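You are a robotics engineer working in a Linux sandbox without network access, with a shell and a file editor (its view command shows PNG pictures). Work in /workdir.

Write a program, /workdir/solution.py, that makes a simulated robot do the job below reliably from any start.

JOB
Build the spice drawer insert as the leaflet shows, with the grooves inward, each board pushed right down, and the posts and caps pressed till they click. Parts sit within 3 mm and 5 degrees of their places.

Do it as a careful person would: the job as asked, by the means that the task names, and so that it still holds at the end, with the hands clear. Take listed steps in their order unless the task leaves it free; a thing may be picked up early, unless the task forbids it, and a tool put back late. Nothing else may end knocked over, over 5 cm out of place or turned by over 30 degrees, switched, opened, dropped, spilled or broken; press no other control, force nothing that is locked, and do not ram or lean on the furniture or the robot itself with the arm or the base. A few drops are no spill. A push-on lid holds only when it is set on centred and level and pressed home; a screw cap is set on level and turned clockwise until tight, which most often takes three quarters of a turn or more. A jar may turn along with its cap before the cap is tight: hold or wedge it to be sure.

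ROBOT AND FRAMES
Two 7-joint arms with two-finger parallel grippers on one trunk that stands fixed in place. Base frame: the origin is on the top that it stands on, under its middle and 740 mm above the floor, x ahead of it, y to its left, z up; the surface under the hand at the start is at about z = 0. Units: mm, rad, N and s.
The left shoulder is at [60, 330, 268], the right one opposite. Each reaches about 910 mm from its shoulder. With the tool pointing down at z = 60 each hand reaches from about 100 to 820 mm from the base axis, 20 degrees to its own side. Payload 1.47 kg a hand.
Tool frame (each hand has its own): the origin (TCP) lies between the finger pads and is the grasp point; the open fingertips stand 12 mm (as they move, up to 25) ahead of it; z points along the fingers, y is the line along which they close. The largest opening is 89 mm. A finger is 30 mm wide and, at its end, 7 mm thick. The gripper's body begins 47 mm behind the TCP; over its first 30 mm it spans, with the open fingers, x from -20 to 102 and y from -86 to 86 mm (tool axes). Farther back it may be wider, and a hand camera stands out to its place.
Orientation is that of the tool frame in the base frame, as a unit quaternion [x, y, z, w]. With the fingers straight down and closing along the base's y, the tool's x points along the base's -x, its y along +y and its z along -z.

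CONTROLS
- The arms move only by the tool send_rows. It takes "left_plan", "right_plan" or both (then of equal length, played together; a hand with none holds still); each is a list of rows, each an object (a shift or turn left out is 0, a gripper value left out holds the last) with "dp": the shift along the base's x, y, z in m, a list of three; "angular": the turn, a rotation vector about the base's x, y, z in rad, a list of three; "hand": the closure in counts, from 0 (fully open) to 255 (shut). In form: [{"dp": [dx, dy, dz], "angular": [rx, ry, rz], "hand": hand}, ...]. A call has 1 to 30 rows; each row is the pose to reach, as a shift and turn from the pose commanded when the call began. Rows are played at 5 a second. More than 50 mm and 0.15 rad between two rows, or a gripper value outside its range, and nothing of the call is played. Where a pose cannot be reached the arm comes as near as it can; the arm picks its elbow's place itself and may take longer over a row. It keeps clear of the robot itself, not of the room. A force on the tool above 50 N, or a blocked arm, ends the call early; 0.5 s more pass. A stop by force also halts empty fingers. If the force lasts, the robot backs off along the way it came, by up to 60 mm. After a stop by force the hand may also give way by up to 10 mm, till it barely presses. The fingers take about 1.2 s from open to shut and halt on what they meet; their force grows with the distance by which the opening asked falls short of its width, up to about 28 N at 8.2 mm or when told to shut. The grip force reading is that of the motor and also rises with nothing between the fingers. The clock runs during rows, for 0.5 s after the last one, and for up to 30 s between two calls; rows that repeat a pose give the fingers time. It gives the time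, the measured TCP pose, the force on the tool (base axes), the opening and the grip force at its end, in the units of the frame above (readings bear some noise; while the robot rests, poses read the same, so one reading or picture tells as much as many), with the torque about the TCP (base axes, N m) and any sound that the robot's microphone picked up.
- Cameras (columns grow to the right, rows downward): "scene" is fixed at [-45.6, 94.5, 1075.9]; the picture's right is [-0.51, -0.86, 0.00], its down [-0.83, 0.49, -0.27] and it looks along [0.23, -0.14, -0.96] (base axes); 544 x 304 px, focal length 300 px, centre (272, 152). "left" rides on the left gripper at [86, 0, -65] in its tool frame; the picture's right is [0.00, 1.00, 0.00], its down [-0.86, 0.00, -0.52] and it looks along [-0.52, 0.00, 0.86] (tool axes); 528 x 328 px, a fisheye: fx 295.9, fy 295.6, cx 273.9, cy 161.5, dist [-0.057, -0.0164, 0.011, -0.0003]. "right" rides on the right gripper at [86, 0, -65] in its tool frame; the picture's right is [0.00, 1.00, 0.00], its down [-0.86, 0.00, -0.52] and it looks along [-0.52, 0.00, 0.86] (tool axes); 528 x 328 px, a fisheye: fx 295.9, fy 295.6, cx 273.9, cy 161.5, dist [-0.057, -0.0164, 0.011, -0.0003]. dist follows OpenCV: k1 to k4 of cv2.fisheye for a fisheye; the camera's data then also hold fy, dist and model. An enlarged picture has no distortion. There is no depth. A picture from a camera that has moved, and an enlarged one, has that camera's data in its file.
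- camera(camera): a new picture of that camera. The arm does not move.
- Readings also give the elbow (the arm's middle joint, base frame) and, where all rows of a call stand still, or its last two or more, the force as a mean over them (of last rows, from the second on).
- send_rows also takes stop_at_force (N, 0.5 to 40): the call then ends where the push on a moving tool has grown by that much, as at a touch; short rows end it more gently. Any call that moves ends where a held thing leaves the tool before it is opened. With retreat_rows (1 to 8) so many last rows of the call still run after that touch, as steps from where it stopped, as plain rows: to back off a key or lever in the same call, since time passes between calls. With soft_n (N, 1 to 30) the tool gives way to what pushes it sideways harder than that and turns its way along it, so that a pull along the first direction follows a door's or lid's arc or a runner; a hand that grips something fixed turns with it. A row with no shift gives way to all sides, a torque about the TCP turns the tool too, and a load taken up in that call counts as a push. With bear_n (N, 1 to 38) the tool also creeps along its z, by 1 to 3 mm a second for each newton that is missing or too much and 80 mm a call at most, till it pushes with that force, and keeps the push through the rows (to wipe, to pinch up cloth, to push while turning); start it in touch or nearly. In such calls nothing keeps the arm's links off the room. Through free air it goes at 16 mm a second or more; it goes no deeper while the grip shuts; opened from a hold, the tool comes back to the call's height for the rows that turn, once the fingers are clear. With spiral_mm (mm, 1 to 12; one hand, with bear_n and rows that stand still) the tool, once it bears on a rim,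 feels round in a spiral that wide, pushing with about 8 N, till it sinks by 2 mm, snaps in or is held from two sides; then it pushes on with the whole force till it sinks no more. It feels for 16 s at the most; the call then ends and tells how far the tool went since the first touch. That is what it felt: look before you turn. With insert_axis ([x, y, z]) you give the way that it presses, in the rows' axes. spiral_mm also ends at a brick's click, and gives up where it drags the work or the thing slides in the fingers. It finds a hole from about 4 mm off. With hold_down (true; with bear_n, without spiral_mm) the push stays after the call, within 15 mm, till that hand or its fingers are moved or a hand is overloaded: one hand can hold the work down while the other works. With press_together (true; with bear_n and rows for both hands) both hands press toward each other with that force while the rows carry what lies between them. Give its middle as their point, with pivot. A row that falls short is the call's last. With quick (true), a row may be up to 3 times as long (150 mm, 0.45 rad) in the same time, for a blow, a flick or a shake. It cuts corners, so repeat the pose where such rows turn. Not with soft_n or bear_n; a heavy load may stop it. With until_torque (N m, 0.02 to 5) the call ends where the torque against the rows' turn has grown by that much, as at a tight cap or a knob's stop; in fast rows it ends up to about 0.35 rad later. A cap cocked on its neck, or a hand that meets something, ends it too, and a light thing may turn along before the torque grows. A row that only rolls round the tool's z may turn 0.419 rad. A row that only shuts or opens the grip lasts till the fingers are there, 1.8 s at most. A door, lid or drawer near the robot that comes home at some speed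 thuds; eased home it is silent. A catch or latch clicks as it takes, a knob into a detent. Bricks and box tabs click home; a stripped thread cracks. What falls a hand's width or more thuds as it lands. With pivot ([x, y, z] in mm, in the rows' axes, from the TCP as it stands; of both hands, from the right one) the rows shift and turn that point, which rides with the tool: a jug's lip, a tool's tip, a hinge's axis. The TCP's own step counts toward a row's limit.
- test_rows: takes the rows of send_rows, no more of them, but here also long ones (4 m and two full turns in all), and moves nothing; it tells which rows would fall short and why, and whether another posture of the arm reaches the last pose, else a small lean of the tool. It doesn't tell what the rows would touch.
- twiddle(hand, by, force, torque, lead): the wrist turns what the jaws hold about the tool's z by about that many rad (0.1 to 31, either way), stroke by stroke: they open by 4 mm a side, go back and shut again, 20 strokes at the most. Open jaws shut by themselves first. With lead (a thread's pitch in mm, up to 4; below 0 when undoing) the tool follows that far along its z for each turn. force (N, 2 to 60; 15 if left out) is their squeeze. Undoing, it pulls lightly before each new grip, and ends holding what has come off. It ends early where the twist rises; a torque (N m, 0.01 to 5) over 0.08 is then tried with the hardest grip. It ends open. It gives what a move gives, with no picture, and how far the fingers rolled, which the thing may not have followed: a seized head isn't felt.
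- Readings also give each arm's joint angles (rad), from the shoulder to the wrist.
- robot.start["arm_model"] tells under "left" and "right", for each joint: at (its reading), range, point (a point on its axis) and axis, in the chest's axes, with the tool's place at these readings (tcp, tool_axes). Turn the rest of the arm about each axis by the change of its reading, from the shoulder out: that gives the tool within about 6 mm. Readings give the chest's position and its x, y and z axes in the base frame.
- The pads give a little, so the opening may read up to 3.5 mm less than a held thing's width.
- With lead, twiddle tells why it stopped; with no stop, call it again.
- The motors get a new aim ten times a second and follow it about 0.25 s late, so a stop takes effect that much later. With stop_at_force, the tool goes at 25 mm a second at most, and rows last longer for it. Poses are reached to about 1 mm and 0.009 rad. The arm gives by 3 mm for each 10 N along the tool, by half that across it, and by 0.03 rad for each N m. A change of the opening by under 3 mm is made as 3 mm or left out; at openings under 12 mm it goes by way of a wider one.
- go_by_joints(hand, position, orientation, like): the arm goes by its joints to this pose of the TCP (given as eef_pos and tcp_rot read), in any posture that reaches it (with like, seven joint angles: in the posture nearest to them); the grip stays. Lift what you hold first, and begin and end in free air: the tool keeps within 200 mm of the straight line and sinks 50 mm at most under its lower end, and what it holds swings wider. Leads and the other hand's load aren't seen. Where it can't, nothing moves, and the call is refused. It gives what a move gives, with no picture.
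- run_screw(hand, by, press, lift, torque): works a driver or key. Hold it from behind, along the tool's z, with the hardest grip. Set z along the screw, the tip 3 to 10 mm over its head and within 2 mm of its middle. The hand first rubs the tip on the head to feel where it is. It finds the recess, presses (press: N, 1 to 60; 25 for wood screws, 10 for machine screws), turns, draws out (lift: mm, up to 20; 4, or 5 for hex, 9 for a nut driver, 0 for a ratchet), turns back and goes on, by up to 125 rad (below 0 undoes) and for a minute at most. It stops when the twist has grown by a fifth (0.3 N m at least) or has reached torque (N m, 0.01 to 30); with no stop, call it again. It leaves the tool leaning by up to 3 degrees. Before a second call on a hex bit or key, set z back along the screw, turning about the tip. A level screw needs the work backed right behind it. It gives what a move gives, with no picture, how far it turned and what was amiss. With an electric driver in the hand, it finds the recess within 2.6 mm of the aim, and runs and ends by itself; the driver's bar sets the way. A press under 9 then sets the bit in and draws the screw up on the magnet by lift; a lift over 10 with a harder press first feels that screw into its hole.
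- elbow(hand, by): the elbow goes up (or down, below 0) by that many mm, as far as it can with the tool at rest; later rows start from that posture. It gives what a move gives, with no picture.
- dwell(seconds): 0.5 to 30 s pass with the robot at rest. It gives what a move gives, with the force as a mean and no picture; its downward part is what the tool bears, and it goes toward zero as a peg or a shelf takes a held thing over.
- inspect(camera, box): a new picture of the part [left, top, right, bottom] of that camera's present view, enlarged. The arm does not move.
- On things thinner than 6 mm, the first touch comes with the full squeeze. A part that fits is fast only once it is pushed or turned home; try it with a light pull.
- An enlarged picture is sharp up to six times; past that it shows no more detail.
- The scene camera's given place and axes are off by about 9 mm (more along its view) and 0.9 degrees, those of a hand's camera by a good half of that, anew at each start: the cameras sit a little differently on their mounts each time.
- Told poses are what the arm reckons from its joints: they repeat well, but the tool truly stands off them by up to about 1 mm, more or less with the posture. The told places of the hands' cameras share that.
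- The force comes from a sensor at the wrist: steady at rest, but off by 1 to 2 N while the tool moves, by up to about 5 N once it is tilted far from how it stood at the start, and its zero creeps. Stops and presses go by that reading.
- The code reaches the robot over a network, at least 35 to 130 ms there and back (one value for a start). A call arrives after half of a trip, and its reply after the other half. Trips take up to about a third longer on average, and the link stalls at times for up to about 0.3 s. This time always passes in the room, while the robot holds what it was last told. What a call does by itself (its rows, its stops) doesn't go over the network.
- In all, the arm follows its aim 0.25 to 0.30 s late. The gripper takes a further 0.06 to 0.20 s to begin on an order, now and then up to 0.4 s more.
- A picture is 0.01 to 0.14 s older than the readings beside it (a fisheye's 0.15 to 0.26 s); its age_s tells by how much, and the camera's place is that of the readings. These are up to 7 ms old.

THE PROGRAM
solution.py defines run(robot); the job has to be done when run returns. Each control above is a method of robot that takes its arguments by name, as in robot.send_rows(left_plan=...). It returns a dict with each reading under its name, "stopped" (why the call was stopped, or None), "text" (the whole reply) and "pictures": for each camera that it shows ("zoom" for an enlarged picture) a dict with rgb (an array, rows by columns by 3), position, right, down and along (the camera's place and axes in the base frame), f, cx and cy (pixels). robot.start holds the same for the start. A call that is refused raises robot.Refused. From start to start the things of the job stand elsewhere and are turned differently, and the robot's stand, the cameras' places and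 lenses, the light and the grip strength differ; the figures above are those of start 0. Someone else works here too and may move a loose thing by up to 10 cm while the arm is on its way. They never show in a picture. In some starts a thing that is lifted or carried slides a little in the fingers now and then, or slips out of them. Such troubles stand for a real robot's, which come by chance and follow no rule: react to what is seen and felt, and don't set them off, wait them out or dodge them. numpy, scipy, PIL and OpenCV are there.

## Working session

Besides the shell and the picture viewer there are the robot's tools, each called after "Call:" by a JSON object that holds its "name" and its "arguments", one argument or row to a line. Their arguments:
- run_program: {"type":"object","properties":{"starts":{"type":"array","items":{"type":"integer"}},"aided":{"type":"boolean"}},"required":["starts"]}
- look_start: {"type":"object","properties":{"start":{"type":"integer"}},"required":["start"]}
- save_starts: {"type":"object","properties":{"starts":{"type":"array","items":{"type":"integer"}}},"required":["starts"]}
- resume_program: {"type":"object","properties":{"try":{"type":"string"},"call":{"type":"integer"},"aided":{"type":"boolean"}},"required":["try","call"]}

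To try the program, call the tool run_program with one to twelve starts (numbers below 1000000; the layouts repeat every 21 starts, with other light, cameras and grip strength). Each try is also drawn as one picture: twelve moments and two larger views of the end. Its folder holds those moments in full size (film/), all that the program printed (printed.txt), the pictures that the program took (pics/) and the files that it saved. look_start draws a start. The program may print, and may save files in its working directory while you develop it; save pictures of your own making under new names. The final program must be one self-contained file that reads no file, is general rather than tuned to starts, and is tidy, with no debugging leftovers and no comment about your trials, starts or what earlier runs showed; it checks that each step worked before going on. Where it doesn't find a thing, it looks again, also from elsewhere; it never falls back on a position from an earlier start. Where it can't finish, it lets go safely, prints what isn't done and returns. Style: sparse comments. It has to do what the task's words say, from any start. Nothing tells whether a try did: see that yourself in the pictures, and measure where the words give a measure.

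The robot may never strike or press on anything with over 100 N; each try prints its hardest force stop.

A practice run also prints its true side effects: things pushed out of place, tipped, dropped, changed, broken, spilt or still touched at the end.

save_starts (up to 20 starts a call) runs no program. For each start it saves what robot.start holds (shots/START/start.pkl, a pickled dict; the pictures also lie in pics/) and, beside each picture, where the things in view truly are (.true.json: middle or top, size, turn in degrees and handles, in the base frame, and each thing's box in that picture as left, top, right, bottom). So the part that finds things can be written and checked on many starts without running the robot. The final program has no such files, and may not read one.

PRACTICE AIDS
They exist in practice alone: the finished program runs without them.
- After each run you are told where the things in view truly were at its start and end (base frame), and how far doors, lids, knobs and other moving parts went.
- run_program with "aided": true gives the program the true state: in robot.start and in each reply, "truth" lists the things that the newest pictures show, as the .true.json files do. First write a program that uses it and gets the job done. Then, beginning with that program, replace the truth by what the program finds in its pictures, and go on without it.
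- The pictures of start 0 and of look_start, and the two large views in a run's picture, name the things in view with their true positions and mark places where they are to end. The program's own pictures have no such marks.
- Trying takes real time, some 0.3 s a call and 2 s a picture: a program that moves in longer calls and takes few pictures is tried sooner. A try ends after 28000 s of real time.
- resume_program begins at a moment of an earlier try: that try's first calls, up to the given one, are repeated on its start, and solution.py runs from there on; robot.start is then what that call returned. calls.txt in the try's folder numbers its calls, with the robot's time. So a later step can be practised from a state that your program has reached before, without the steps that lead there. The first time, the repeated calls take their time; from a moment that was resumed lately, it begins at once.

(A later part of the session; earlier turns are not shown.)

```bash
cd /workdir && cat src/b_see.py src/e_room.py
```

```text
# ---------------------------------------------------------------- pictures

class Camera:
    """What is learnt about a hand camera: how it sits on its mount and how it shows the table's colour."""

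    def __init__(self):
        self.mount = np.zeros(6)
        self.table = None


class View:
    """A hand camera's picture, with the tool pose that it was taken from."""

    def __init__(self, pic, camera, width):
        self.rgb = np.asarray(pic['rgb'], np.float32)
        u, _, v = np.linalg.svd(np.array([pic['right'], pic['down'], pic['along']], float).T)
        self.told = frame(pic['position'], u @ v)
        self.tool = self.told @ inv(LENS)
        self.dist = pic.get('dist') if pic.get('model') == 'fisheye' else None
        self.f = np.array([pic['f'], pic.get('fy') or pic['f']], float)
        self.c = np.array([pic['cx'], pic['cy']], float) - (0.0 if self.dist is None else 0.45)
        self.size = np.array(self.rgb.shape[1::-1])
        self.blockers = posed(self.tool, finger_boxes(width))
        self.camera, self.maps, self.smalls = camera, {}, None
        if camera.table is None:
            camera.table = self.table_colour()

    @property
    def cam(self):
        return self.told @ twist(self.camera.mount)

    @property
    def eye(self):
        return self.cam[:3, 3]

    @property
    def area(self):
        """The part of the table that lies near enough to show well."""
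        x, y, _ = self.eye
        return max(x - 260, TABLE[0]), min(x + 260, TABLE[1]), max(y - 240, TABLE[2]), min(y + 240, TABLE[3])

    def without(self, load):
        """The view less what the load, if any, takes up of it."""
        view = copy.copy(self)
        view.blockers = self.blockers + (load.boxes(self.tool) if load else [])
        return view

    def px(self, P, cam=None):
        cam = self.cam if cam is None else cam
        q = (np.asarray(P, float) - cam[:3, 3]) @ cam[:3, :3]
        if self.dist is None:
            return self.c + self.f * q[..., :2] / np.maximum(q[..., 2:], 1e-3)
        r = np.maximum(np.hypot(q[..., 0], q[..., 1]), 1e-9)
        a = np.minimum(np.arctan2(r, q[..., 2]), 1.5)
        k, a2 = self.dist, a * a
        a = a * (1 + a2 * (k[0] + a2 * (k[1] + a2 * (k[2] + a2 * k[3]))))
        return self.c + self.f * q[..., :2] * (a / r)[..., None]

    def inside(self, uv, margin=1.0):
        ok = ((uv >= margin) & (uv <= self.size - 1 - margin)).all(-1)
        return ok if self.dist is None else ok & (norm(uv - self.c) < 285 - margin)

    def shows(self, P, margin=1.0, grow=2.0):
        P = np.asarray(P, float)
        return self.inside(self.px(P), margin) & ~hidden(self.eye, P, self.blockers, grow)

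    def sample(self, image, uv):
        shape = uv.shape[:-1]
        uv = uv.reshape(-1, 2).astype(np.float32)
        n = len(uv)
        uv = np.concatenate([uv, np.zeros((1024 - n % 1024, 2), np.float32)]).reshape(-1, 1024, 2)
        out = cv2.remap(image, uv, None, cv2.INTER_LINEAR, borderMode=cv2.BORDER_REPLICATE)
        return out.reshape((-1,) + image.shape[2:])[:n].reshape(shape + image.shape[2:])

    def mean(self, kind, P):
        """The mean of a map over those of the points that show."""
        P = np.asarray(P, float).reshape(-1, 3)
        P = P[self.shows(P)]
        return float(self.sample(self[kind], self.px(P)).mean()) if len(P) else np.nan

    def table_colour(self):
        P = grid((0, 600, -700, 380), 8.0, 0.0)
        c = np.log(self.sample(cv2.blur(self.rgb, (3, 3)), self.px(P))[self.shows(P)] + 2)
        c = c[c[:, 1] > np.percentile(c[:, 1], 25)]
        red = c[:, 0] - c[:, 1]
        return np.exp(np.median(c[np.abs(red - np.percentile(red, 15)) < 0.06], 0)).astype(np.float32)

    def __getitem__(self, kind):
        """A map of the picture, with the colours taken relative to the table's."""
        if not self.maps:
            rel = (self.rgb + 2) / self.camera.table
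            r, g, b = np.log(cv2.GaussianBlur(rel, (0, 0), 0.7 if self.dist is not None else 1.5)).transpose(2, 0, 1)
            wood, grey = ramp(r - b, 0.14, 0.32), ramp((r + b) / 2 - g, 0.05, 0.14)
            table = (1 - wood) * (1 - grey)
            level = np.median(g[table > 0.8]) if (table > 0.8).mean() > 0.05 else 0.0
            dark, redness = ramp(level - g, 0.35, 0.7), r - g - 0.2 * (g - level)
            r, g, b = (rel / np.exp(level)).transpose(2, 0, 1)
            self.maps = dict(wood=wood, table=table, metal=grey * (1 - wood) * (1 - dark), black=grey * (1 - wood) * dark,
                             bright=0.55 * r + 0.35 * g + 0.1 * b, timber=r - 0.75 * b, steel=3 * (b - 0.85 * g),
                             shade=-(r + g + b) / 3, pale=wood * (1 - dark), redness=redness, colour=np.dstack([r, g, b]))
        return np.ascontiguousarray(self.maps[kind], np.float32)


def ramp(x, lo, hi):
    return np.clip((x - lo) / (hi - lo), 0, 1)


def grid(area, res, z):
    x, y = np.meshgrid(np.arange(area[0], area[1], res), np.arange(area[2], area[3], res))
    return np.stack([x, y, np.full_like(x, z)], -1)


def around(T, r):
    return T[0, 3] - r, T[0, 3] + r, T[1, 3] - r, T[1, 3] + r


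def rect(a, b, x=0.0, y=0.0):
    return np.array([(x - a, y - b), (x + a, y - b), (x + a, y + b), (x - a, y + b)], float)


def disc(r, n=24):
    a = np.arange(n) * 2 * np.pi / n
    return r * np.c_[np.cos(a), np.sin(a)]


def stencil(polygons, yaw, res, half):
    size = 2 * half + 1
    fine = np.zeros((4 * size, 4 * size), np.uint8)
    for p in polygons:
        uv = 4 * (p @ rot('z', yaw)[:2, :2].T / res + half) + 1.5
        cv2.fillPoly(fine, [np.round(16 * uv).astype(np.int32)], 255, shift=4)
    return cv2.resize(fine, (size, size), interpolation=cv2.INTER_AREA).astype(np.float32) / 255


def match(image, seen, P, cores, rims, yaws, apart, count=1):
    """Places on a level grid where the image is high within all cores and low in all rims, as (score, pose)."""
    res = P[0, 1, 0] - P[0, 0, 0]
    half = int(max(norm(p).max() for p in cores + rims) / res) + 1
    seen = seen.astype(np.float32)
    best, turn = np.full(seen.shape, -1.0), np.zeros(seen.shape)

    def mean(kernel, unseen):
        weight = cv2.filter2D(seen, -1, kernel / kernel.sum(), borderType=cv2.BORDER_CONSTANT)
        total = cv2.filter2D(image * seen, -1, kernel / kernel.sum(), borderType=cv2.BORDER_CONSTANT)
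        return np.where(weight > 0.5, total / np.maximum(weight, 0.5), unseen)

    for yaw in yaws:
        outside = 1 - stencil(cores, yaw, res, half)
        score = (np.min([mean(stencil([p], yaw, res, half), -9) for p in cores], 0)
                 - np.max([mean(stencil([p], yaw, res, half) * outside, 9) for p in rims], 0))
        turn, best = np.where(score > best, yaw, turn), np.maximum(score, best)
    found = []
    for _ in range(count):
        k = np.unravel_index(best.argmax(), best.shape)
        if best[k] > 0:
            found.append((float(best[k]), flat(P[k][0], P[k][1], turn[k], P[k][2])))
        best[norm(P[..., :2] - P[k][:2]) < apart] = -1
    return found


def scan(view, kind, area, res, z, *args):
    """Matches on a level plane in one of the view's maps, with the grey feet of the arms' columns blanked out."""
    P = grid(area, res, z)
    x, y, _ = np.moveaxis(view.eye + (P - view.eye) * (view.eye[2] - 8) / (view.eye[2] - z), -1, 0)
    clear = np.hypot(x - COLUMN[0], np.abs(y) - COLUMN[1]) > 66
    return match(view.sample(view[kind], view.px(P)) * clear, view.shows(P), P, *args)


class Outline:
    """Points on a thing's edges, with the edge's direction and the side on which the picture is higher."""

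    def __init__(self, kind):
        self.kind = kind
        self.P, self.along, self.high = np.zeros((3, 0, 3))

    def line(self, a, b, high, step, trim=0.0):
        a, b = np.array(a, float), np.array(b, float)
        length = norm(b - a)
        n = max(1, round((length - 2 * trim) / step))
        t = trim + (np.arange(n) + 0.5) * (length - 2 * trim) / n
        along = np.tile((b - a) / length, (n, 1))
        self.P = np.r_[self.P, a + t[:, None] * along]
        self.along, self.high = np.r_[self.along, along], np.r_[self.high, np.tile(high, (n, 1))]
        return self

    def loop(self, polygon, z, step, sign=1, trim=0.0, skip=()):
        """The edges of a level, anticlockwise polygon; the picture is higher inside it if the sign is positive."""
        for k, (a, b) in enumerate(zip(polygon, np.roll(polygon, -1, 0))):
            if k not in skip:
                self.line((*a, z), (*b, z), sign * np.array([a[1] - b[1], b[0] - a[0], 0]) / norm(b - a), step, trim)
        return self

    def join(self, other, T):
        self.P, R = np.r_[self.P, apply(T, other.P)], T[:3, :3].T
        self.along, self.high = np.r_[self.along, other.along @ R], np.r_[self.high, other.high @ R]


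def silhouette(kind, corners, eye):
    """The outline of a convex body as seen from the eye; the picture is higher inside it."""
    middle = corners.mean(0)
    axes = np.linalg.svd((middle - eye)[None])[2]
    q = (corners - eye) @ axes.T
    rim = corners[cv2.convexHull((q[:, 1:] / q[:, :1]).astype(np.float32), returnPoints=False)[:, 0]]
    outline = Outline(kind)
    for a, b in zip(rim, np.roll(rim, -1, 0)):
        n = np.cross(b - a, a - eye)
        outline.line(a, b, n * np.sign(n @ (middle - a)) / norm(n), 1.5)
    return outline


def find_edges(view, outline, T, reach, blockers=()):
    """Looks for each edge point within reach (mm) of its expected place.

    Gives the points tried, which of them were found, where in the picture, the normals there and pixels per mm.
    """
    P = apply(T, outline.P)
    uv = view.px(P)
    tried = np.flatnonzero(view.shows(P, 4, 1.0) & ~hidden(view.eye, P, blockers, 0.8))
    P, uv = P[tried], uv[tried]
    t = view.px(P + 0.1 * outline.along[tried] @ T[:3, :3].T) - uv
    t /= norm(t)[:, None] + 1e-9
    n = np.c_[-t[:, 1], t[:, 0]]
    scale = ((view.px(P + 0.1 * outline.high[tried] @ T[:3, :3].T) - uv) * n).sum(1) / 0.1
    n, scale = n * np.sign(scale)[:, None], np.abs(scale)
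    radius = np.clip(reach * scale, 1.5, 45)
    s = np.arange(-radius.max(initial=2) - 4, radius.max(initial=2) + 4, 0.5)
    xy = uv[:, None, None] + s[:, None, None] * n[:, None, None] + np.arange(-2.0, 3)[:, None] * t[:, None, None]
    slope = 2 * gaussian_filter1d(view.sample(view[outline.kind], xy).mean(2), 2 if view.dist is not None else 3, 1, order=1)
    slope = norm(slope) if outline.kind == 'colour' else slope
    peak = (slope >= np.roll(slope, 1, 1)) & (slope >= np.roll(slope, -1, 1)) & (np.abs(s) <= radius[:, None])
    k = (peak * np.sqrt(np.maximum(slope, 0)) * (1 - 0.5 * (s / radius[:, None]) ** 2)).argmax(1).clip(1, len(s) - 2)
    i = np.arange(len(k))
    a, b, c = slope[i, k - 1], slope[i, k], slope[i, k + 1]
    at = uv + n * (s[k] + 0.25 * np.clip((a - c) / np.minimum(a - 2 * b + c, -1e-9), -1, 1))[:, None]
    return tried, peak[i, k] & (b > 0.012) & view.inside(at, 2), at, n, scale


def fit(views, outline, T, free, reaches, blockers=(), camera=None):
    """Moves a thing (and the mount of a camera, if given) until its edges meet those in the pictures.

    The free motions are indices into its own shift and turn. Gives the pose and the share of edge points that agree.
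    """
    free, share = list(free), 0.0
    for reach in reaches:
        seen = [(view, *find_edges(view, outline, T, reach, blockers)) for view in views]
        if sum(ok.sum() for _, _, ok, *_ in seen) < 8:
            return T, 0.0

        def placed(x):
            v = np.zeros(6)
            v[free] = x[:len(free)]
            return T @ twist(v)

        def misses(x):
            out, Q = [], apply(placed(x), outline.P)
            for view, tried, ok, at, n, scale in seen:
                cam = view.told @ twist(x[-6:]) if camera else view.cam
                miss = ((view.px(Q[tried[ok]], cam) - at[ok]) * n[ok]).sum(1)
                out.append(miss / np.maximum(0.25 * reach * scale[ok], 0.4))
            return np.concatenate(out)

        x = np.r_[np.zeros(len(free)), camera.mount if camera else []]
        prior = np.r_[np.where(np.array(free) < 3, 0.5 / reach, 0.007), MOUNT_PRIOR if camera else []] ** 2
        miss = misses(x)
        J = np.stack([(misses(x + step) - miss) / 0.01 for step in 0.01 * np.eye(len(x))], 1)
        for k in range(8):
            Jw = J / (1 + (miss / max(1, 4 - k)) ** 2)[:, None]
            x = x - np.linalg.solve(Jw.T @ J + np.diag(prior), Jw.T @ miss + prior * x)
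            miss = misses(x)
        T = placed(x)
        if camera:
            camera.mount = x[-6:]
        share = (np.abs(miss) < 2).sum() / sum(len(tried) for _, tried, *_ in seen)
    return T, share


# ---------------------------------------------------------------- room to move

ROOM = (-320, 960, -1000, 800)
POLE, WALL, TALL = (-15, 0), -790.0, 900.0
NECK = [box((-55, -40, 0), (25, 40, 85)), box((-60, -35, 85), (74, 35, 115)), box((-160, -25, 100), (0, 25, 900))]
MARGINS = (2, 6, 12)


def floor_map(views, kind, P):
    """The highest value that any of the views shows at each point, and which points show at all."""
    values = np.array([np.where(view.shows(P, 3), view.sample(view[kind], view.px(P)), -1) for view in views]).max(0)
    return np.maximum(values, 0).astype(np.float32), values >= 0


def spot_leaflet(views, base):
    """The frame in the middle of the foot of the leaflet's stand, with x pointing behind it, or None."""
    T = None
    for res, yaws in ((6.0, np.arange(-60, 61, 4)), (3.0, np.arange(-3, 3.5, 0.75))):
        P = grid((0, 800, -800, 440) if T is None else around(T, 260), res, 2.0)
        table, seen = floor_map(views, 'table', P)
        seen &= ~within(base, P, 156, 116) & (np.abs(P[..., 0] - 300) < 350)
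        cores = [rect(res, 70, res, y) for y in (-140, 0, 140)] + [rect(25, 200, 25)]
        rims = [rect(1.5 * res, 210, -1.5 * res)] + [rect(20, res, 20, s * (210 + res)) for s in (1, -1)]
        found = match(1 - table, seen, P, cores, rims, yaws + (0 if T is None else yaw_of(T)), 50)
        if not found:
            return T
        T = found[0][1]
    return T


def ground_heights(arms, views=(), base=None):
    """Heights of the wall, the robot's feet and, as far as the views show them, the table's edge, the racks and the leaflet."""
    P = grid(ROOM, 2.0, 0.0)
    heights = np.zeros(P.shape[:2], np.float32)
    if views:
        Q = grid(TABLE, 4.0, 5.0) + (1, 1, 0)
        table, seen = floor_map(views, 'table', Q)
        racks = (table < 0.5) & (floor_map(views, 'wood', Q)[0] > 0.5) & ~within(base, Q, 156, 116)
        racks = cv2.morphologyEx(racks.repeat(2, 0).repeat(2, 1).astype(np.uint8), cv2.MORPH_OPEN, np.ones((3, 3)))
        heights[(TABLE[2] - ROOM[2]) // 2:, (TABLE[0] - ROOM[0]) // 2:][:racks.shape[0], :racks.shape[1]] = 20 * racks
        beyond = (table.sum(0) < 0.3 * seen.sum(0)) & (Q[0, :, 0] < 0)
        heights[P[..., 0] < Q[0, beyond, 0].max(initial=TABLE[0])] = -1
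        leaflet = spot_leaflet(views, base)
        if leaflet is not None:
            under = within(leaflet @ frame((97, 0, 0)), P, 99, 214)
            heights[under] = np.clip(12 + 1.75 * apply(inv(leaflet), P[under])[:, 0], 10, 268)
    for arm in arms:
        heights[norm(P[..., :2] - arm.shoulder[:2]) < 63] = 180
    heights[norm(P[..., :2] - POLE) < 52] = 90
    heights[(norm(P[..., :2] - POLE) < 24) | (P[..., 1] < WALL)] = TALL
    return heights


class Relief:
    """The heights of all that stands on the table, widened by each of the margins."""

    def __init__(self, ground, boxes):
        tops, level = np.zeros_like(ground), [np.abs(T[2, :3]).max() > 0.999 for T, _ in boxes]
        for P in sorted((skin([b], 1000) for b in itertools.compress(boxes, level)), key=lambda P: P[:, 2].max()):
            hull = cv2.convexHull(np.round(8 * (P[:, :2] - ROOM[::2])).astype(np.int32))
            cv2.fillConvexPoly(tops, hull, P[:, 2].max(), shift=4)
        for P in (skin([b], 1.4) for b, is_level in zip(boxes, level) if not is_level):
            np.maximum.at(tops, self.cells(P, tops), P[:, 2])
        heights = np.maximum(ground, tops)
        self.maps = {m: cv2.dilate(heights, cv2.getStructuringElement(cv2.MORPH_ELLIPSE, (m + 1, m + 1))) for m in MARGINS}

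    @staticmethod
    def cells(P, heights):
        return tuple(np.clip(np.round((P[:, 1::-1] - ROOM[2::-2]) / 2).astype(int), 0, np.array(heights.shape) - 1).T)

    def depths(self, P, margin):
        """How far each point would have to rise to be clear."""
        return self.maps[margin][self.cells(P, self.maps[margin])] - P[:, 2]

    def depth(self, P, margin):
        return float(self.depths(P, margin).max())

    def crowding(self, P):
        """A cost for how tight the place of the points is; infinite where they don't fit."""
        return next((cost for margin, cost in zip(MARGINS[::-1], (0, 0.5, 3)) if self.depth(P, margin) < -0.5), np.inf)

    def over(self, poses, points):
        """The poses, raised so that the points of each pass over all that lies between, or None."""
        depths = np.array([[self.depth(P, margin) for margin in (12, 2)] for P in points])
        depths[:2] *= depths[:2] < (np.inf, 300)
        z = [T[2, 3] for T in poses] + np.maximum(np.where(depths[:, 0] < 300, *depths.T) + 15, 0)
        z = np.maximum(z, np.maximum(np.r_[z[1:], 0], np.r_[0, z[:-1]]) - 10)
        z = np.minimum(np.maximum.accumulate(z), np.maximum.accumulate(z[::-1])[::-1])
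        return [at_height(T, height) for T, height in zip(poses, z)] + poses[-1:] if z.max() < 480 else None
```

```bash
cd /workdir && cat src/c_parts.py src/c_stray.py
```

```text
# ---------------------------------------------------------------- the parts

LEVEL = (0, 1, 5)
SOCKETS = np.array([(135, 95), (-135, 95), (-135, -95), (135, -95)], float)
BASE_TOP = 12.0
BASE_BODY = [box((-150, -110, -BASE_TOP), (150, 110, 0)), box((-128, -88, -1), (128, 88, 0))]

BASE_EDGES = Outline('bright').loop(rect(150, 110), 0, 5, trim=2).loop(rect(128, 88), 0.3, 5, -1, trim=2)
for corner in SOCKETS:
    BASE_EDGES.loop(rect(6.4, 6.4, *corner), 0, 2.2, -1, trim=2)

Grasp = collections.namedtuple('Grasp', 'cost pose width opening slack', defaults=[0])


def spot_base(view, walled=False):
    kind, z, a, b = ('wood', BASE_TOP + 55, 139, 99) if walled else ('pale', BASE_TOP, 150, 110)
    found = scan(view, kind, (-60, 700, -560, 200), 5.0, z, [rect(a, b)], [rect(a + 19, b + 19)], range(0, 180, 3), 100)
    return at_height(found[0][1], BASE_TOP) if found and found[0][0] > 0.45 else None


def pinch(point, yaw, lean):
    """The tool pose that has the middle of the pads at the point."""
    R = wrist(yaw, lean)
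    return frame(point - 12 * R[:, 2], R)


def low_pinch(x, yaw, lean, tip=TIP):
    """The tool pose that takes a low thing at x with the pads' ends, just clear of what it lies on."""
    R = wrist(yaw, lean)
    T = frame((x, 0, 0) - R @ (-9 * np.clip(lean / 30, -1, 1), 0, tip - 7), R)
    return moved(T, dz=1.5 - apply(T, (-16 * np.sign(lean), 0, tip))[2])


class Thing:
    def __init__(self, kind, pose, doubt=0):
        self.kind, self.pose, self.doubt = kind, pose, doubt

    def boxes(self, T=np.eye(4)):
        return posed(T @ self.pose, self.kind.body)


def summit(kind):
    """The middle of the top of a part, in its own frame."""
    P = skin(kind.body, 3)
    return P[P[:, 2] > P[:, 2].max() - 1].mean(0)


class Board:
    """A kind of board. Its frame lies in the middle of the top edge, with x along it and y out of the grooved face."""
    hands = dict(left=4, right=0)

    def __init__(self, name, length, thick, height, holds, grooves=(), slots=(), slotted=1):
        self.name, self.length, self.width, self.height = name, length, thick, height
        self.grooves, self.slots, self.slotted = grooves, slots, slotted
        a, b = length / 2, thick / 2
        self.body = [box((-a, -b, -height), (a, b, 0))]
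        self.rest = frame((0, 0, height))
        self.turns = [flat(0, 0, yaw) for yaw in ((0,) if grooves else (0, 180))]
        self.grasps = [Grasp(cost + abs(lean) / 5, flat(0, 0, yaw) @ pinch((-x, 0, -10), 0, lean), thick, thick + 16)
                       for cost, x in holds for lean in (0, 15, -15, 30) for yaw in ((0, 180) if grooves else (0,))]
        self.map = 'bright' if grooves else 'timber'
        self.plain = Outline(self.map).loop(rect(a, b), 0, 4, trim=1, skip=(1, 3)).loop(rect(a, b), 0, 0.5, trim=1, skip=(0, 2))
        self.edges = Outline(self.map)
        ends = [-a] + [x + s * 4.2 for x in slots for s in (-1, 1) if slotted > 0] + [a]
        for x0, x1 in zip(ends[::2], ends[1::2]):
            top = rect((x1 - x0) / 2, b, (x0 + x1) / 2)
            self.edges.loop(top, 0, 0.6, trim=1, skip=(0, 2)).loop(top, 0, 2.5, trim=1, skip=(1, 2, 3) if grooves else (1, 3))
        if grooves:
            ends = [-a] + [x + s * 4.2 for x in grooves for s in (-1, 1)] + [a]
            for x0, x1 in zip(ends[::2], ends[1::2]):
                self.edges.line((x0, b, 0), (x1, b, 0), (0, -1, 0), 2.5, 1)
            for x in grooves:
                self.edges.loop(rect(4.2, 1.5, x, b - 1.5), 0, 0.4, -1, trim=0.7, skip=(2,))
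        self.sparse = Outline(self.map).loop(rect(a, b), 0, 8, trim=8, skip=(1, 3))
        for x in grooves:
            self.sparse.loop(rect(4.2, 1.5, x, b - 1.5), 0, 1, -1, trim=0.5, skip=(0, 2))
        self.held = copy.copy(self.edges)
        self.held.kind = 'colour'

    def steps(self, view, T, shifts, margin):
        """How much the top's colour changes at either end, for each shift along the board; nan where an end is hidden."""
        x = np.add.outer(shifts, np.outer((1, -1), self.length / 2 + np.array([-6 - margin, -3 - margin, -margin, margin, 14, 18])))
        P = apply(T, x[..., None] * (1, 0, 0))
        colours = view.sample(view['colour'], view.px(P))
        steps = norm(colours[:, :, 3:] - np.median(colours[:, :, :3], 2, keepdims=True)).min(2)
        return np.where(view.shows(P, 3).all(2), steps, np.nan)

    def spot(self, view, strip):
        """The pose of a board whose top is that strip, or None."""
        line = grid((-70, 70, 0, 1), 4.0, 0.0)
        if (view.mean('redness', apply(strip, line)) < 0.37) != bool(self.grooves):
            return None
        shifts = np.arange(60 - self.length / 2, self.length / 2 - 60)
        steps = gaussian_filter1d(np.nan_to_num(self.steps(view, strip, shifts, 2.0).min(1)), 1.5)
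        return self.measure(view, strip @ frame((shifts[steps.argmax()], 0, 0)), 0.83) if steps.max() > 0.1 else None

    def measure(self, view, T, least=0.6):
        """The pose of the upright board, turned so that its grooves fit, or None."""
        T, rough = fit([view], self.plain if self.grooves else self.edges, T, LEVEL, (4, 2, 1.2))
        if self.grooves:
            notches = 0.0
            for x, s in itertools.product(self.grooves, (1, -1)):
                notch = grid((x - 1.5, x + 1.6, s * 2.7 - 0.5, s * 2.7 + 0.6), 0.5, 0.0)
                before, at, after = (view.mean('bright', apply(T, notch + (dx, 0, 0))) for dx in (-9, 0, 9))
                notches += s * np.nan_to_num(before + after - 2 * at)
            if abs(notches) < 0.5:
                return None
            T = T @ flat(0, 0, 0 if notches > 0 else 180)
        T, share = fit([view], self.edges, T, LEVEL, (2.5, 1.5, 1))
        steps = self.steps(view, T, [0], 3.5)
        return T if max(share, rough - 0.1) > least and (steps > 0.12).any() and not (steps < 0.12).any() else None

    def in_hand(self, view, pose):
        """Where the view shows a held board in the tool's frame; it has to lie flat between the pads."""
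        found = [(0.55, pose)]
        for aside in (0, 0.9, -0.9):
            T = view.tool @ pose @ flat(0, aside)
            for free, reaches in ((LEVEL, (1.2, 0.8)), ((0,), (3, 1.5)), (LEVEL, (0.8, 0.5))):
                T, share = fit([view], self.held, T, free, reaches)
            T = inv(view.tool) @ T
            if abs(T[:3, 3] @ T[:3, 1]) < 1.4 and norm(T[::2, 1][:2]) < 0.012:
                found.append((share, T))
        return max(found, key=lambda f: f[0])[1]


LONG_SIDE = Board('long side', 256, 8, 55, ((0, 0), (2, 25), (2, -40)), grooves=(-67.5, 0, 67.5))
SHORT_SIDE = Board('short side', 176, 8, 55, ((0, 12), (2, 35), (3, -20)), grooves=(-31.7, 31.7))
LONG_DIVIDER = Board('long divider', 266, 5, 50, ((0, 0), (2, 25)), slots=(-67.5, 0, 67.5))
SHORT_DIVIDER = Board('short divider', 186, 5, 50, ((0, 8), (2, 0)), slots=(-31.7, 31.7), slotted=-1)
BOARDS = LONG_SIDE, SHORT_SIDE, LONG_DIVIDER, SHORT_DIVIDER


def spot_strips(view, known):
    """Frames on long narrow strips of wood at the height of a board's top, other than the known boxes."""
    P = grid(view.area, 2.0, 52.0)
    image = view.sample(view['timber'], view.px(P))
    image = cv2.morphologyEx(cv2.GaussianBlur(image, (0, 0), 0.7), cv2.MORPH_TOPHAT, np.ones((7, 7)))
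    free = cv2.erode((view.shows(P) & ~hidden(view.eye, P, known, 2)).astype(np.uint8), np.ones((5, 5)))
    image = np.sqrt(image) * free * view.sample(view['wood'], view.px(P))
    size, peaks, strips = int(norm(image.shape)), [], []
    for yaw in range(180):
        M = cv2.getRotationMatrix2D((image.shape[1] / 2, image.shape[0] / 2), yaw, 1)
        M[:, 2] += (size - np.array(image.shape[::-1])) / 2
        scores, back = cv2.blur(cv2.warpAffine(image, M, (size, size)), (81, 3)), cv2.invertAffineTransform(M)
        peaks += [(scores[v, u], yaw, *(P[0, 0, :2] + 2 * back @ (u, v, 1))) for v, u in enumerate(scores.argmax(1)) if scores[v, u] > 0.2]
    for _, yaw, x, y in sorted(peaks, reverse=True):
        if len(strips) < 12 and not any(within(T, (x, y, 0), 130, 14) for T in strips):
            strips.append(flat(x, y, yaw, 52))
    return strips


def spot_boards(view, base, known, kinds):
    """The upright boards of those kinds that the view shows."""
    found = []
    for strip, kind in itertools.product(spot_strips(view, known) if kinds else (), kinds):
        z = kind.height + base[2, 3] * within(base, strip[:3, 3], 150, 110)
        T = kind.spot(view, moved(strip, *((strip[:3, 3] - view.eye) * (z - 52) / (52 - view.eye[2]))))
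        if T is not None:
            found.append(Thing(kind, T))
    return found


class Small:
    """A post or a cap in one of its attitudes. Its frame lies under its middle, on what it rests on."""
    hands, rest = dict(left=3, right=0), np.eye(4)

    def spot(self, view, area, floor=0.0, count=6, res=2.0, yaws=None):
        found = scan(view, self.map, area, res, floor + self.top, self.cores, self.rims, yaws or self.yaws, self.apart, count)
        return [(score, at_height(T, floor)) for score, T in found if score > self.least]

    def corners(self, T, grow):
        return apply(T, skin([(B, half + grow) for B, half in self.body], 100))


class Standing(Small):
    """A post on its tenon."""
    name, map, width, top, apart, least = 'post', 'metal', 22, 67, 25, 0.45
    body = [box((-11, -11, 11), (11, 11, 67)), box((-6, -6, 0), (6, 6, 11)), box((-4, -4, 67), (4, 4, 75))]
    cores = [rect(4, 4)] + [rect(2.5, 2.5, x, y) for x in (8, -8) for y in (8, -8)]
    rims = [rect(2, 13, x, 0) for x in (16, -16)] + [rect(13, 2, 0, y) for y in (16, -16)]
    yaws, rim, give = range(0, 90, 10), 11, 8
    turns = [flat(0, 0, yaw) for yaw in range(0, 360, 90)]
    grasps = [Grasp(abs(lean) / 12, pinch((0, 0, 50), 0, lean), 22, 38) for lean in (0, 15, -15, 30, -30, 45)]
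    edges = Outline('steel')
    for x, y in rect(7.85, 7.85):
        edges.loop(rect(2.9, 2.9, x, y), 67, 0.5, trim=1)

    def measure(self, view, T):
        T, _ = fit([view], self.edges, T, LEVEL, (2.5, 1.5, 1), posed(T, self.body[2:]))
        Q, share = fit([view], self.edges, T, (0, 1, 2, 5), (1, 1), posed(T, self.body[2:]))
        return None if share < 0.6 else Q if near(T, Q, 4, 3) else T


class Lying(Small):
    """A post on its side, with x toward its stud."""
    name, map, width, top, apart, least = 'post', 'metal', 22, 20, 30, 0.6
    body = [box((-26, -11, 0), (29, 11, 22)), box((-37, -6, 5), (37, 6, 17))]
    cores = [rect(14, 10, x) for x in (-14, 14)]
    rims = [rect(30, 3, 0, y) for y in (22, -22)] + [rect(3, 14, x, 0) for x in (47, -47)]
    yaws = range(0, 180, 10)
    turns, hands = [np.eye(4)], dict(left=0.5, right=0)
    upright = frame((11, 0, 37), rot('y', -90))
    grasps = [Grasp(cost + extra, low_pinch(12, yaw, lean), 22, opening) for extra, opening in ((0, 42), (2, 32))
              for cost, yaw, lean in ((0, 180, -30), (1, 180, -22), (3, 180, -14), (1, 0, 52), (2, 0, 60), (2, 0, 45))]
    grasps += [Grasp(abs(lean) / 12 + extra, low_pinch(0, yaw, lean), 22, opening) for extra, opening in ((1, 42), (3, 32))
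               for yaw, lean in ((0, 0), (180, 0), (0, 25), (180, 25), (180, 50), (180, 60), (0, -15), (0, -30))]
    grasps += [Grasp(6 + abs(lean) / 12, low_pinch(0, yaw, lean, tip_reach(75)), 75, 87)
               for yaw in (90, -90) for lean in (0, 15, -15, 30, -30, -36, 45, 55, 62)]
    edges = Outline('steel').loop(rect(5.5, 5.6, -31.5), 16.8, 0.5, trim=1, skip=(1,))
    for y in (7.85, -7.85):
        edges.loop(rect(27.4, 2.9, 1.5, y), 22, 0.5, trim=1, skip=(0, 2))
        edges.line((-25, np.sign(y) * 10.75, 22), (28, np.sign(y) * 10.75, 22), (0, -np.sign(y), 0), 2.5)

    def spot(self, view, *args):
        tenon = grid((-36, -29.9, -5, 5.1), 1.0, 14.0)
        return [(score, max((T, T @ flat(0, 0, 180)), key=lambda Q: np.nan_to_num(view.mean('steel', apply(Q, tenon)))))
                for score, T in super().spot(view, *args)]

    def measure(self, view, T):
        rails = [box((-24.5, -9, 0), (27.5, 9, 20))]
        fits = [fit([view], self.edges, Q, LEVEL, (4, 2.5, 1.5, 0.8, 0.6), posed(Q, rails)) for Q in (T, T @ flat(0, 0, 180))]
        (_, worse), (T, share) = sorted(fits, key=lambda f: f[1])
        return T if share > max(0.6, worse + 0.08) else None


class Cap(Small):
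    name, map, width, top, apart, least = 'cap', 'black', 27, 11, 25, 0.5
    body = [box((-13, -13, 0), (13, 13, 15))]
    cores, rims, yaws, rim, give = [disc(11)], [disc(22)], (0,), 8, 3
    turns = [flat(0, 0, yaw) for yaw in range(0, 360, 15)]
    grasps = [Grasp(abs(lean) / 12 + extra, low_pinch(0, 0, lean), 27, opening)
              for extra, opening in ((0, 43), (2, 35)) for lean in (0, 15, -15, 30, -30, 45)]
    shape = np.concatenate([np.c_[disc(r, 48), np.full(48, z)] for r, z in ((13.5, 0), (13.5, 11), (10.5, 15))])

    def measure(self, view, T):
        T, share = fit([view], silhouette('shade', self.shape, apply(inv(T), view.eye)), T, (0, 1), (4, 2.5, 1.5, 0.8))
        return T if share > 0.6 else None


STANDING, LYING, CAP = Standing(), Lying(), Cap()


# ---------------------------------------------------------------- boards that have fallen

def box_edges(half, counts):
    """Points along a box's edges, the edges' directions, and the signs of the two faces that meet there."""
    rows = []
    for (axis, count), s, t in itertools.product(enumerate(counts), (1, -1), (1, -1)):
        along, signs = np.eye(3)[axis], np.insert((s, t), axis, 0)
        rows += [((signs + along * ((2 * k + 1) / count - 1)) * half, along, signs) for k in range(count)]
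    return np.array(rows).transpose(1, 0, 2)


class Traces:
    """The edges in a view that belong to none of the known boxes, as vectors at twice the angle of their normals."""

    def __init__(self, view, known):
        self.view, self.known = view, known + view.blockers
        P = np.concatenate([apply(T, box_edges(half, (1.5 * half).astype(int))[0]) for T, half in self.known])
        uv = view.px(P[~hidden(view.eye, P, self.known, -1)])
        self.free = np.ones(view.rgb.shape[:2], np.float32)
        self.free[tuple(uv[view.inside(uv)].round().astype(int).T[::-1])] = 0
        self.free = cv2.erode(self.free, np.ones((4, 4)))
        self.tones = np.log(view['colour'] + 0.04) @ np.array([[0.3, 0.5, 0.2], [1.5, -1.5, 0], [0, 1.5, -1.5]]).T
        dy, dx = np.gradient(cv2.GaussianBlur(self.tones, (0, 0), 0.5), axis=(0, 1))
        strength = np.hypot(norm(dx), norm(dy)) + 1e-6
        ridge = self.free * (strength / cv2.dilate(strength, np.ones((3, 3)))) ** 6 / (strength ** 2 + 0.045 ** 2)
        edges = np.dstack([ridge * (dx * dx - dy * dy).sum(2), ridge * 2 * (dx * dy).sum(2), self.free]).astype(np.float32)
        self.maps = {sharp: cv2.GaussianBlur(edges, (0, 0), blur) * np.float32((gain, gain, 1))
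                     for sharp, blur, gain in ((True, 0.7, 2), (False, 2, 4))}

    def support(self, P, along, sharp=False):
        """How well edges at the points that run that way fit, and how much each point counts."""
        uv = self.view.px(P)
        t = self.view.px(P + along) - uv
        u, v = np.moveaxis(t / (norm(t)[..., None] + 1e-9), -1, 0)
        a, b, free = np.moveaxis(self.view.sample(self.maps[sharp], uv), -1, 0)
        shown = self.view.inside(uv, 3)
        return shown * np.clip(a * (v * v - u * u) - 2 * b * u * v, -0.5, 1), shown * (0.4 + 0.6 * free)

    def segments(self):
        """Long straight edges of wood, as the pairs of points where their ends' rays meet the table."""
        view, found = self.view, []
        P = grid(around(frame(view.eye - view.cam[:3, 2] * view.eye[2] / min(view.cam[2, 2], -0.5)), 250), 1.0, 0.0)
        uv = view.px(P)
        wanted = cv2.dilate(view.sample(view['wood'], uv), np.ones((7, 7))) * view.sample(self.free, uv) * view.inside(uv, 4)
        tones = view.sample(self.tones, uv)
        for tone in (60 * tones[..., 0] + 170, 100 * tones[..., 2] + 90):
            lines = cv2.createLineSegmentDetector(scale=0.6).detect(np.clip(tone, 0, 255).astype(np.uint8))[0]
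            for a, b in np.reshape([] if lines is None else lines, (-1, 2, 2)):
                u, v = np.linspace(a, b, 12).clip(0, min(P.shape[:2]) - 1).astype(int).T
                if norm(b - a) > 40 and wanted[v, u].mean() > 0.55:
                    found.append(P[0, 0] + np.c_[[a, b], (0, 0)])
        return found


def spot_edges(traces, relief):
    """Straight edges in space that the views agree on and that stand clear of the relief, the best first."""
    heights, share, found = np.arange(2, 125, 5.0), np.linspace(0.05, 0.95, 8)[:, None], []
    for trace in traces:
        eye = trace.view.eye
        for ends in trace.segments():
            a, b = (end + np.outer(heights / eye[2], eye - end) for end in ends)
            i, j = np.nonzero(np.abs(np.subtract.outer(heights, heights)) < 0.5 * norm(ends[1] - ends[0]))
            step = (b[j] - a[i])[:, None]
            P = a[i, None] + share * step
            fits, weights = sum(np.array(other.support(P, step / 100)).sum(2) * (other is not trace) for other in traces)
            scores = fits / (weights + 6)
            k = scores.argmax()
            if scores[k] > 0.3 and (relief.depths(P[k], 2) < 0).mean() > 0.4:
                found.append((scores[k] * norm(step[k, 0]) ** 0.5, a[i[k]], b[j[k]]))
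    edges = []
    for _, a, b in sorted(found, key=lambda f: -f[0]):
        if not any(norm(np.cross([a - c, b - c], d - c)).max() < 4 * norm(d - c) for c, d in edges):
            edges.append((a, b))
    return edges


def lengthwise(middle, x):
    """The frame that has its x that way and its y level."""
    x = x / norm(x)
    y = np.cross((0, 0, 1), x) / norm(x[:2])
    return frame(middle, np.c_[x, y, np.cross(x, y)])


class Slab:
    """The shape of a board about its middle, by which it is found in any attitude."""

    def __init__(self, board):
        self.board, self.half = board, board.body[0][1]
        self.P, self.along, self.signs = box_edges(self.half, (10, 0, 4))
        self.face = grid((-0.9, 0.91, -0.7, 0.71), 0.45, 0.0)[..., (0, 2, 1)].reshape(-1, 3) * self.half

    def rate(self, traces, poses, sharp=False):
        """How well the views show the board at each of the poses; all but the first only count as near that one."""
        R, p = np.swapaxes(poses[:, :3, :3], 1, 2), poses[:, None, :3, 3]
        P, along, face = self.P @ R + p, self.along @ R, self.face @ R + p
        total, weight = np.zeros((2, *P.shape[:2]))
        for trace in traces:
            view, (fits, counts) = trace.view, trace.support(P, along, sharp)
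            shown = (((view.eye - p) @ poses[:, :3, :3] - self.P) * self.signs).max(2) > 0
            if sharp:
                shown &= ~hidden(view.eye, P[0], trace.known, -2)
            uv = view.px(face)
            bare = (view.sample(view['table'], uv) * view.inside(uv)).mean(1, keepdims=True)
            total, weight = total + shown * (fits - 2 * bare * counts), weight + shown * counts
        rims = [self.signs[:, axis] == s for axis in (2, 0) for s in (1, -1)]
        return np.dot((0.3, 0.3, 0.2, 0.2), [total[:, k].sum(1) / (weight[:, k].sum(1) + k.sum() / 3) for k in rims])

    def refine(self, traces, T, spread=(3, 3, 3, 100, 25, 25)):
        """The best rating near the pose, and where it is."""
        random = np.random.default_rng(0)
        for k in range(10):
            line = lengthwise(T[:3, 3], T[:3, 0])
            steps = random.normal(size=(100, 6)) * spread * 0.75 ** k * (np.arange(100) > 0)[:, None]
            scores = self.rate(traces, np.array([line @ twist(v) for v in steps]) @ inv(line) @ T, k > 2)
            T = line @ twist(steps[scores.argsort()[-5:]].mean(0)) @ inv(line) @ T
        return self.rate(traces, T[None], True)[0], T

    def guess(self, traces, a, b):
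        """The best rating and pose of the board with one of its long edges on the line from a to b."""
        line, play = lengthwise((a + b) / 2, b - a), max(self.half[0] - norm(b - a) / 2, 0) + 8
        poses = np.array([line @ frame(R=rot('x', roll)) @ frame(self.half * (0, side, -1)) for roll in range(-135, 136, 9) for side in (1, -1)])
        poses = np.concatenate([frame(line[:3, 0] * shift) @ poses for shift in np.arange(-play, play + 1, 4)])
        traces = sorted(traces, key=lambda trace: norm(trace.view.px(line[:3, 3]) - trace.view.c))[:7]
        scores = self.rate(traces, poses) - (poses[:, 2, 3] - np.abs(poses[:, 2, :3]) @ self.half < -5)
        return scores.max(), poses[scores.argmax()], traces

    def slots(self, traces, T):
        """How well the views that face the board show its slots."""
        P, total = np.array([(x + dx, 0, self.board.slotted * z) for x in self.board.slots for dx in (3, -3) for z in (7, 12, 17, 22)]), 0
        for trace in traces:
            eye = apply(inv(T), trace.view.eye)
            fits = trace.support(apply(T, P + (0, np.sign(eye[1]) * self.half[1], 0)), T[:3, 2])[0]
            total += fits.clip(0).sum() * ramp(abs(eye[1]) / norm(eye), 0.25, 0.5)
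        return total

    def spot(self, traces, edges):
        """The rating and the pose of the board that shows best on any of the edges."""
        guesses = sorted((self.guess(traces, *edge) for edge in edges[:16]), key=lambda guess: -guess[0])
        found = [(*self.refine(close, T), close) for _, T, close in guesses[:5]]
        found = [(rating, T, close) for rating, T, close in found if inside(apply(T, 0.8 * self.face), close[0].known).mean() < 0.2]
        log('spot', self.board.name, len(edges), [round(float(f[0]), 2) for f in found])
        if not found:
            return 0, None
        _, T, close = max(found, key=lambda f: f[0])
        rating, T = self.refine(close, T, (2, 1.5, 1.5, 50, 12, 12))
        log('slots', [round(float(self.slots(traces, Q)), 1) for Q in (T, T @ frame(R=rot('x', 180)))] if self.board.slots else '')
        T = max((T, T @ frame(R=rot('x', 180))), key=lambda Q: 3 * Q[2, 2] + (self.slots(traces, Q) if self.board.slots else 0))
        return rating, T @ inv(self.board.body[0][0])


class Fallen:
    """A board that lies astray: steep, and then taken by its faces, or flat, and then taken by its long edges.

    Its frame lies under the middle of the board as the jaws will set it straight, with x along it.
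    """
    hands, turns, rest = dict(left=0, right=1), [np.eye(4)], frame((0, 0, 8))

    def __init__(self, board, T):
        self.board, self.name, self.width = board, board.name, board.width
        middle, half = board.body[0]
        line = lengthwise(apply(T, middle[:3, 3]), T[:3, 0])
        tilted = inv(line) @ T @ middle
        roll = np.degrees(np.arctan2(tilted[2, 1], tilted[1, 1]))
        quarters, reach = round(roll / 90), np.abs(tilted[2, :3]) @ half
        self.flat, self.square = quarters % 2 == 1, abs(wrap(roll, 90)) < 8
        self.inverted = abs(quarters) == 2 and bool(board.slots)
        under = frame((0, 0, reach if self.flat else board.height - reach))
        self.pose, self.body = line @ inv(under), [(under @ tilted, half)]
        quarters *= self.flat or self.inverted
        self.straight = frame((0, 0, half[1 if self.flat else 2]), rot('x', 90 * quarters)) @ inv(middle)

    def grasps(self):
        _, y, z = skin(self.body, 2).T
        depths = ((0, -5), (1, 0.5)) if self.flat else ((0, z.max() - 26), (2, z.max() - 17), (5, z.max() - 11))
        grasps = []
        for (cost, tips), x, yaw, lean, room in itertools.product(depths, np.linspace(-1, 1, 9), (0, 180), (0, 15, -15, 30), (16, 9)):
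            span = y[z > tips]
            width = np.ptp(span)
            tool = moved(low_pinch(x * (self.board.length / 2 - 14), yaw, lean, tip_reach(width)), 0, span.min() + width / 2, tips - 1.5)
            grasps.append(Grasp(cost + abs(x) + abs(lean) / 6 + 16 / room, tool, width, width + room, max(width - self.width - 1, 0)))
        return grasps

    def measure(self, view, T, known):
        slab, traces, middle = Slab(self.board), [Traces(view, known)], T @ self.body[0][0]
        before, (rating, Q) = slab.rate(traces, middle[None], True)[0], slab.refine(traces, middle, (2, 3, 0, 0, 0, 15))
        log('measure', round(before, 2), round(rating, 2), gap(middle, Q))
        return None if max(before, rating) < 0.12 else Q @ inv(self.body[0][0]) if rating > before + 0.05 else T


def astray(board, T):
    kind = Fallen(board, T)
    return Thing(kind, kind.pose)


def resting(kind, T):
    """What a part is once it has been set down in that pose."""
    if not isinstance(kind, Fallen):
        return Thing(kind, T)
    T = T @ inv(kind.rest) @ kind.straight
    return astray(kind.board, T) if kind.flat or kind.inverted else Thing(kind.board, T, doubt=-5)
```

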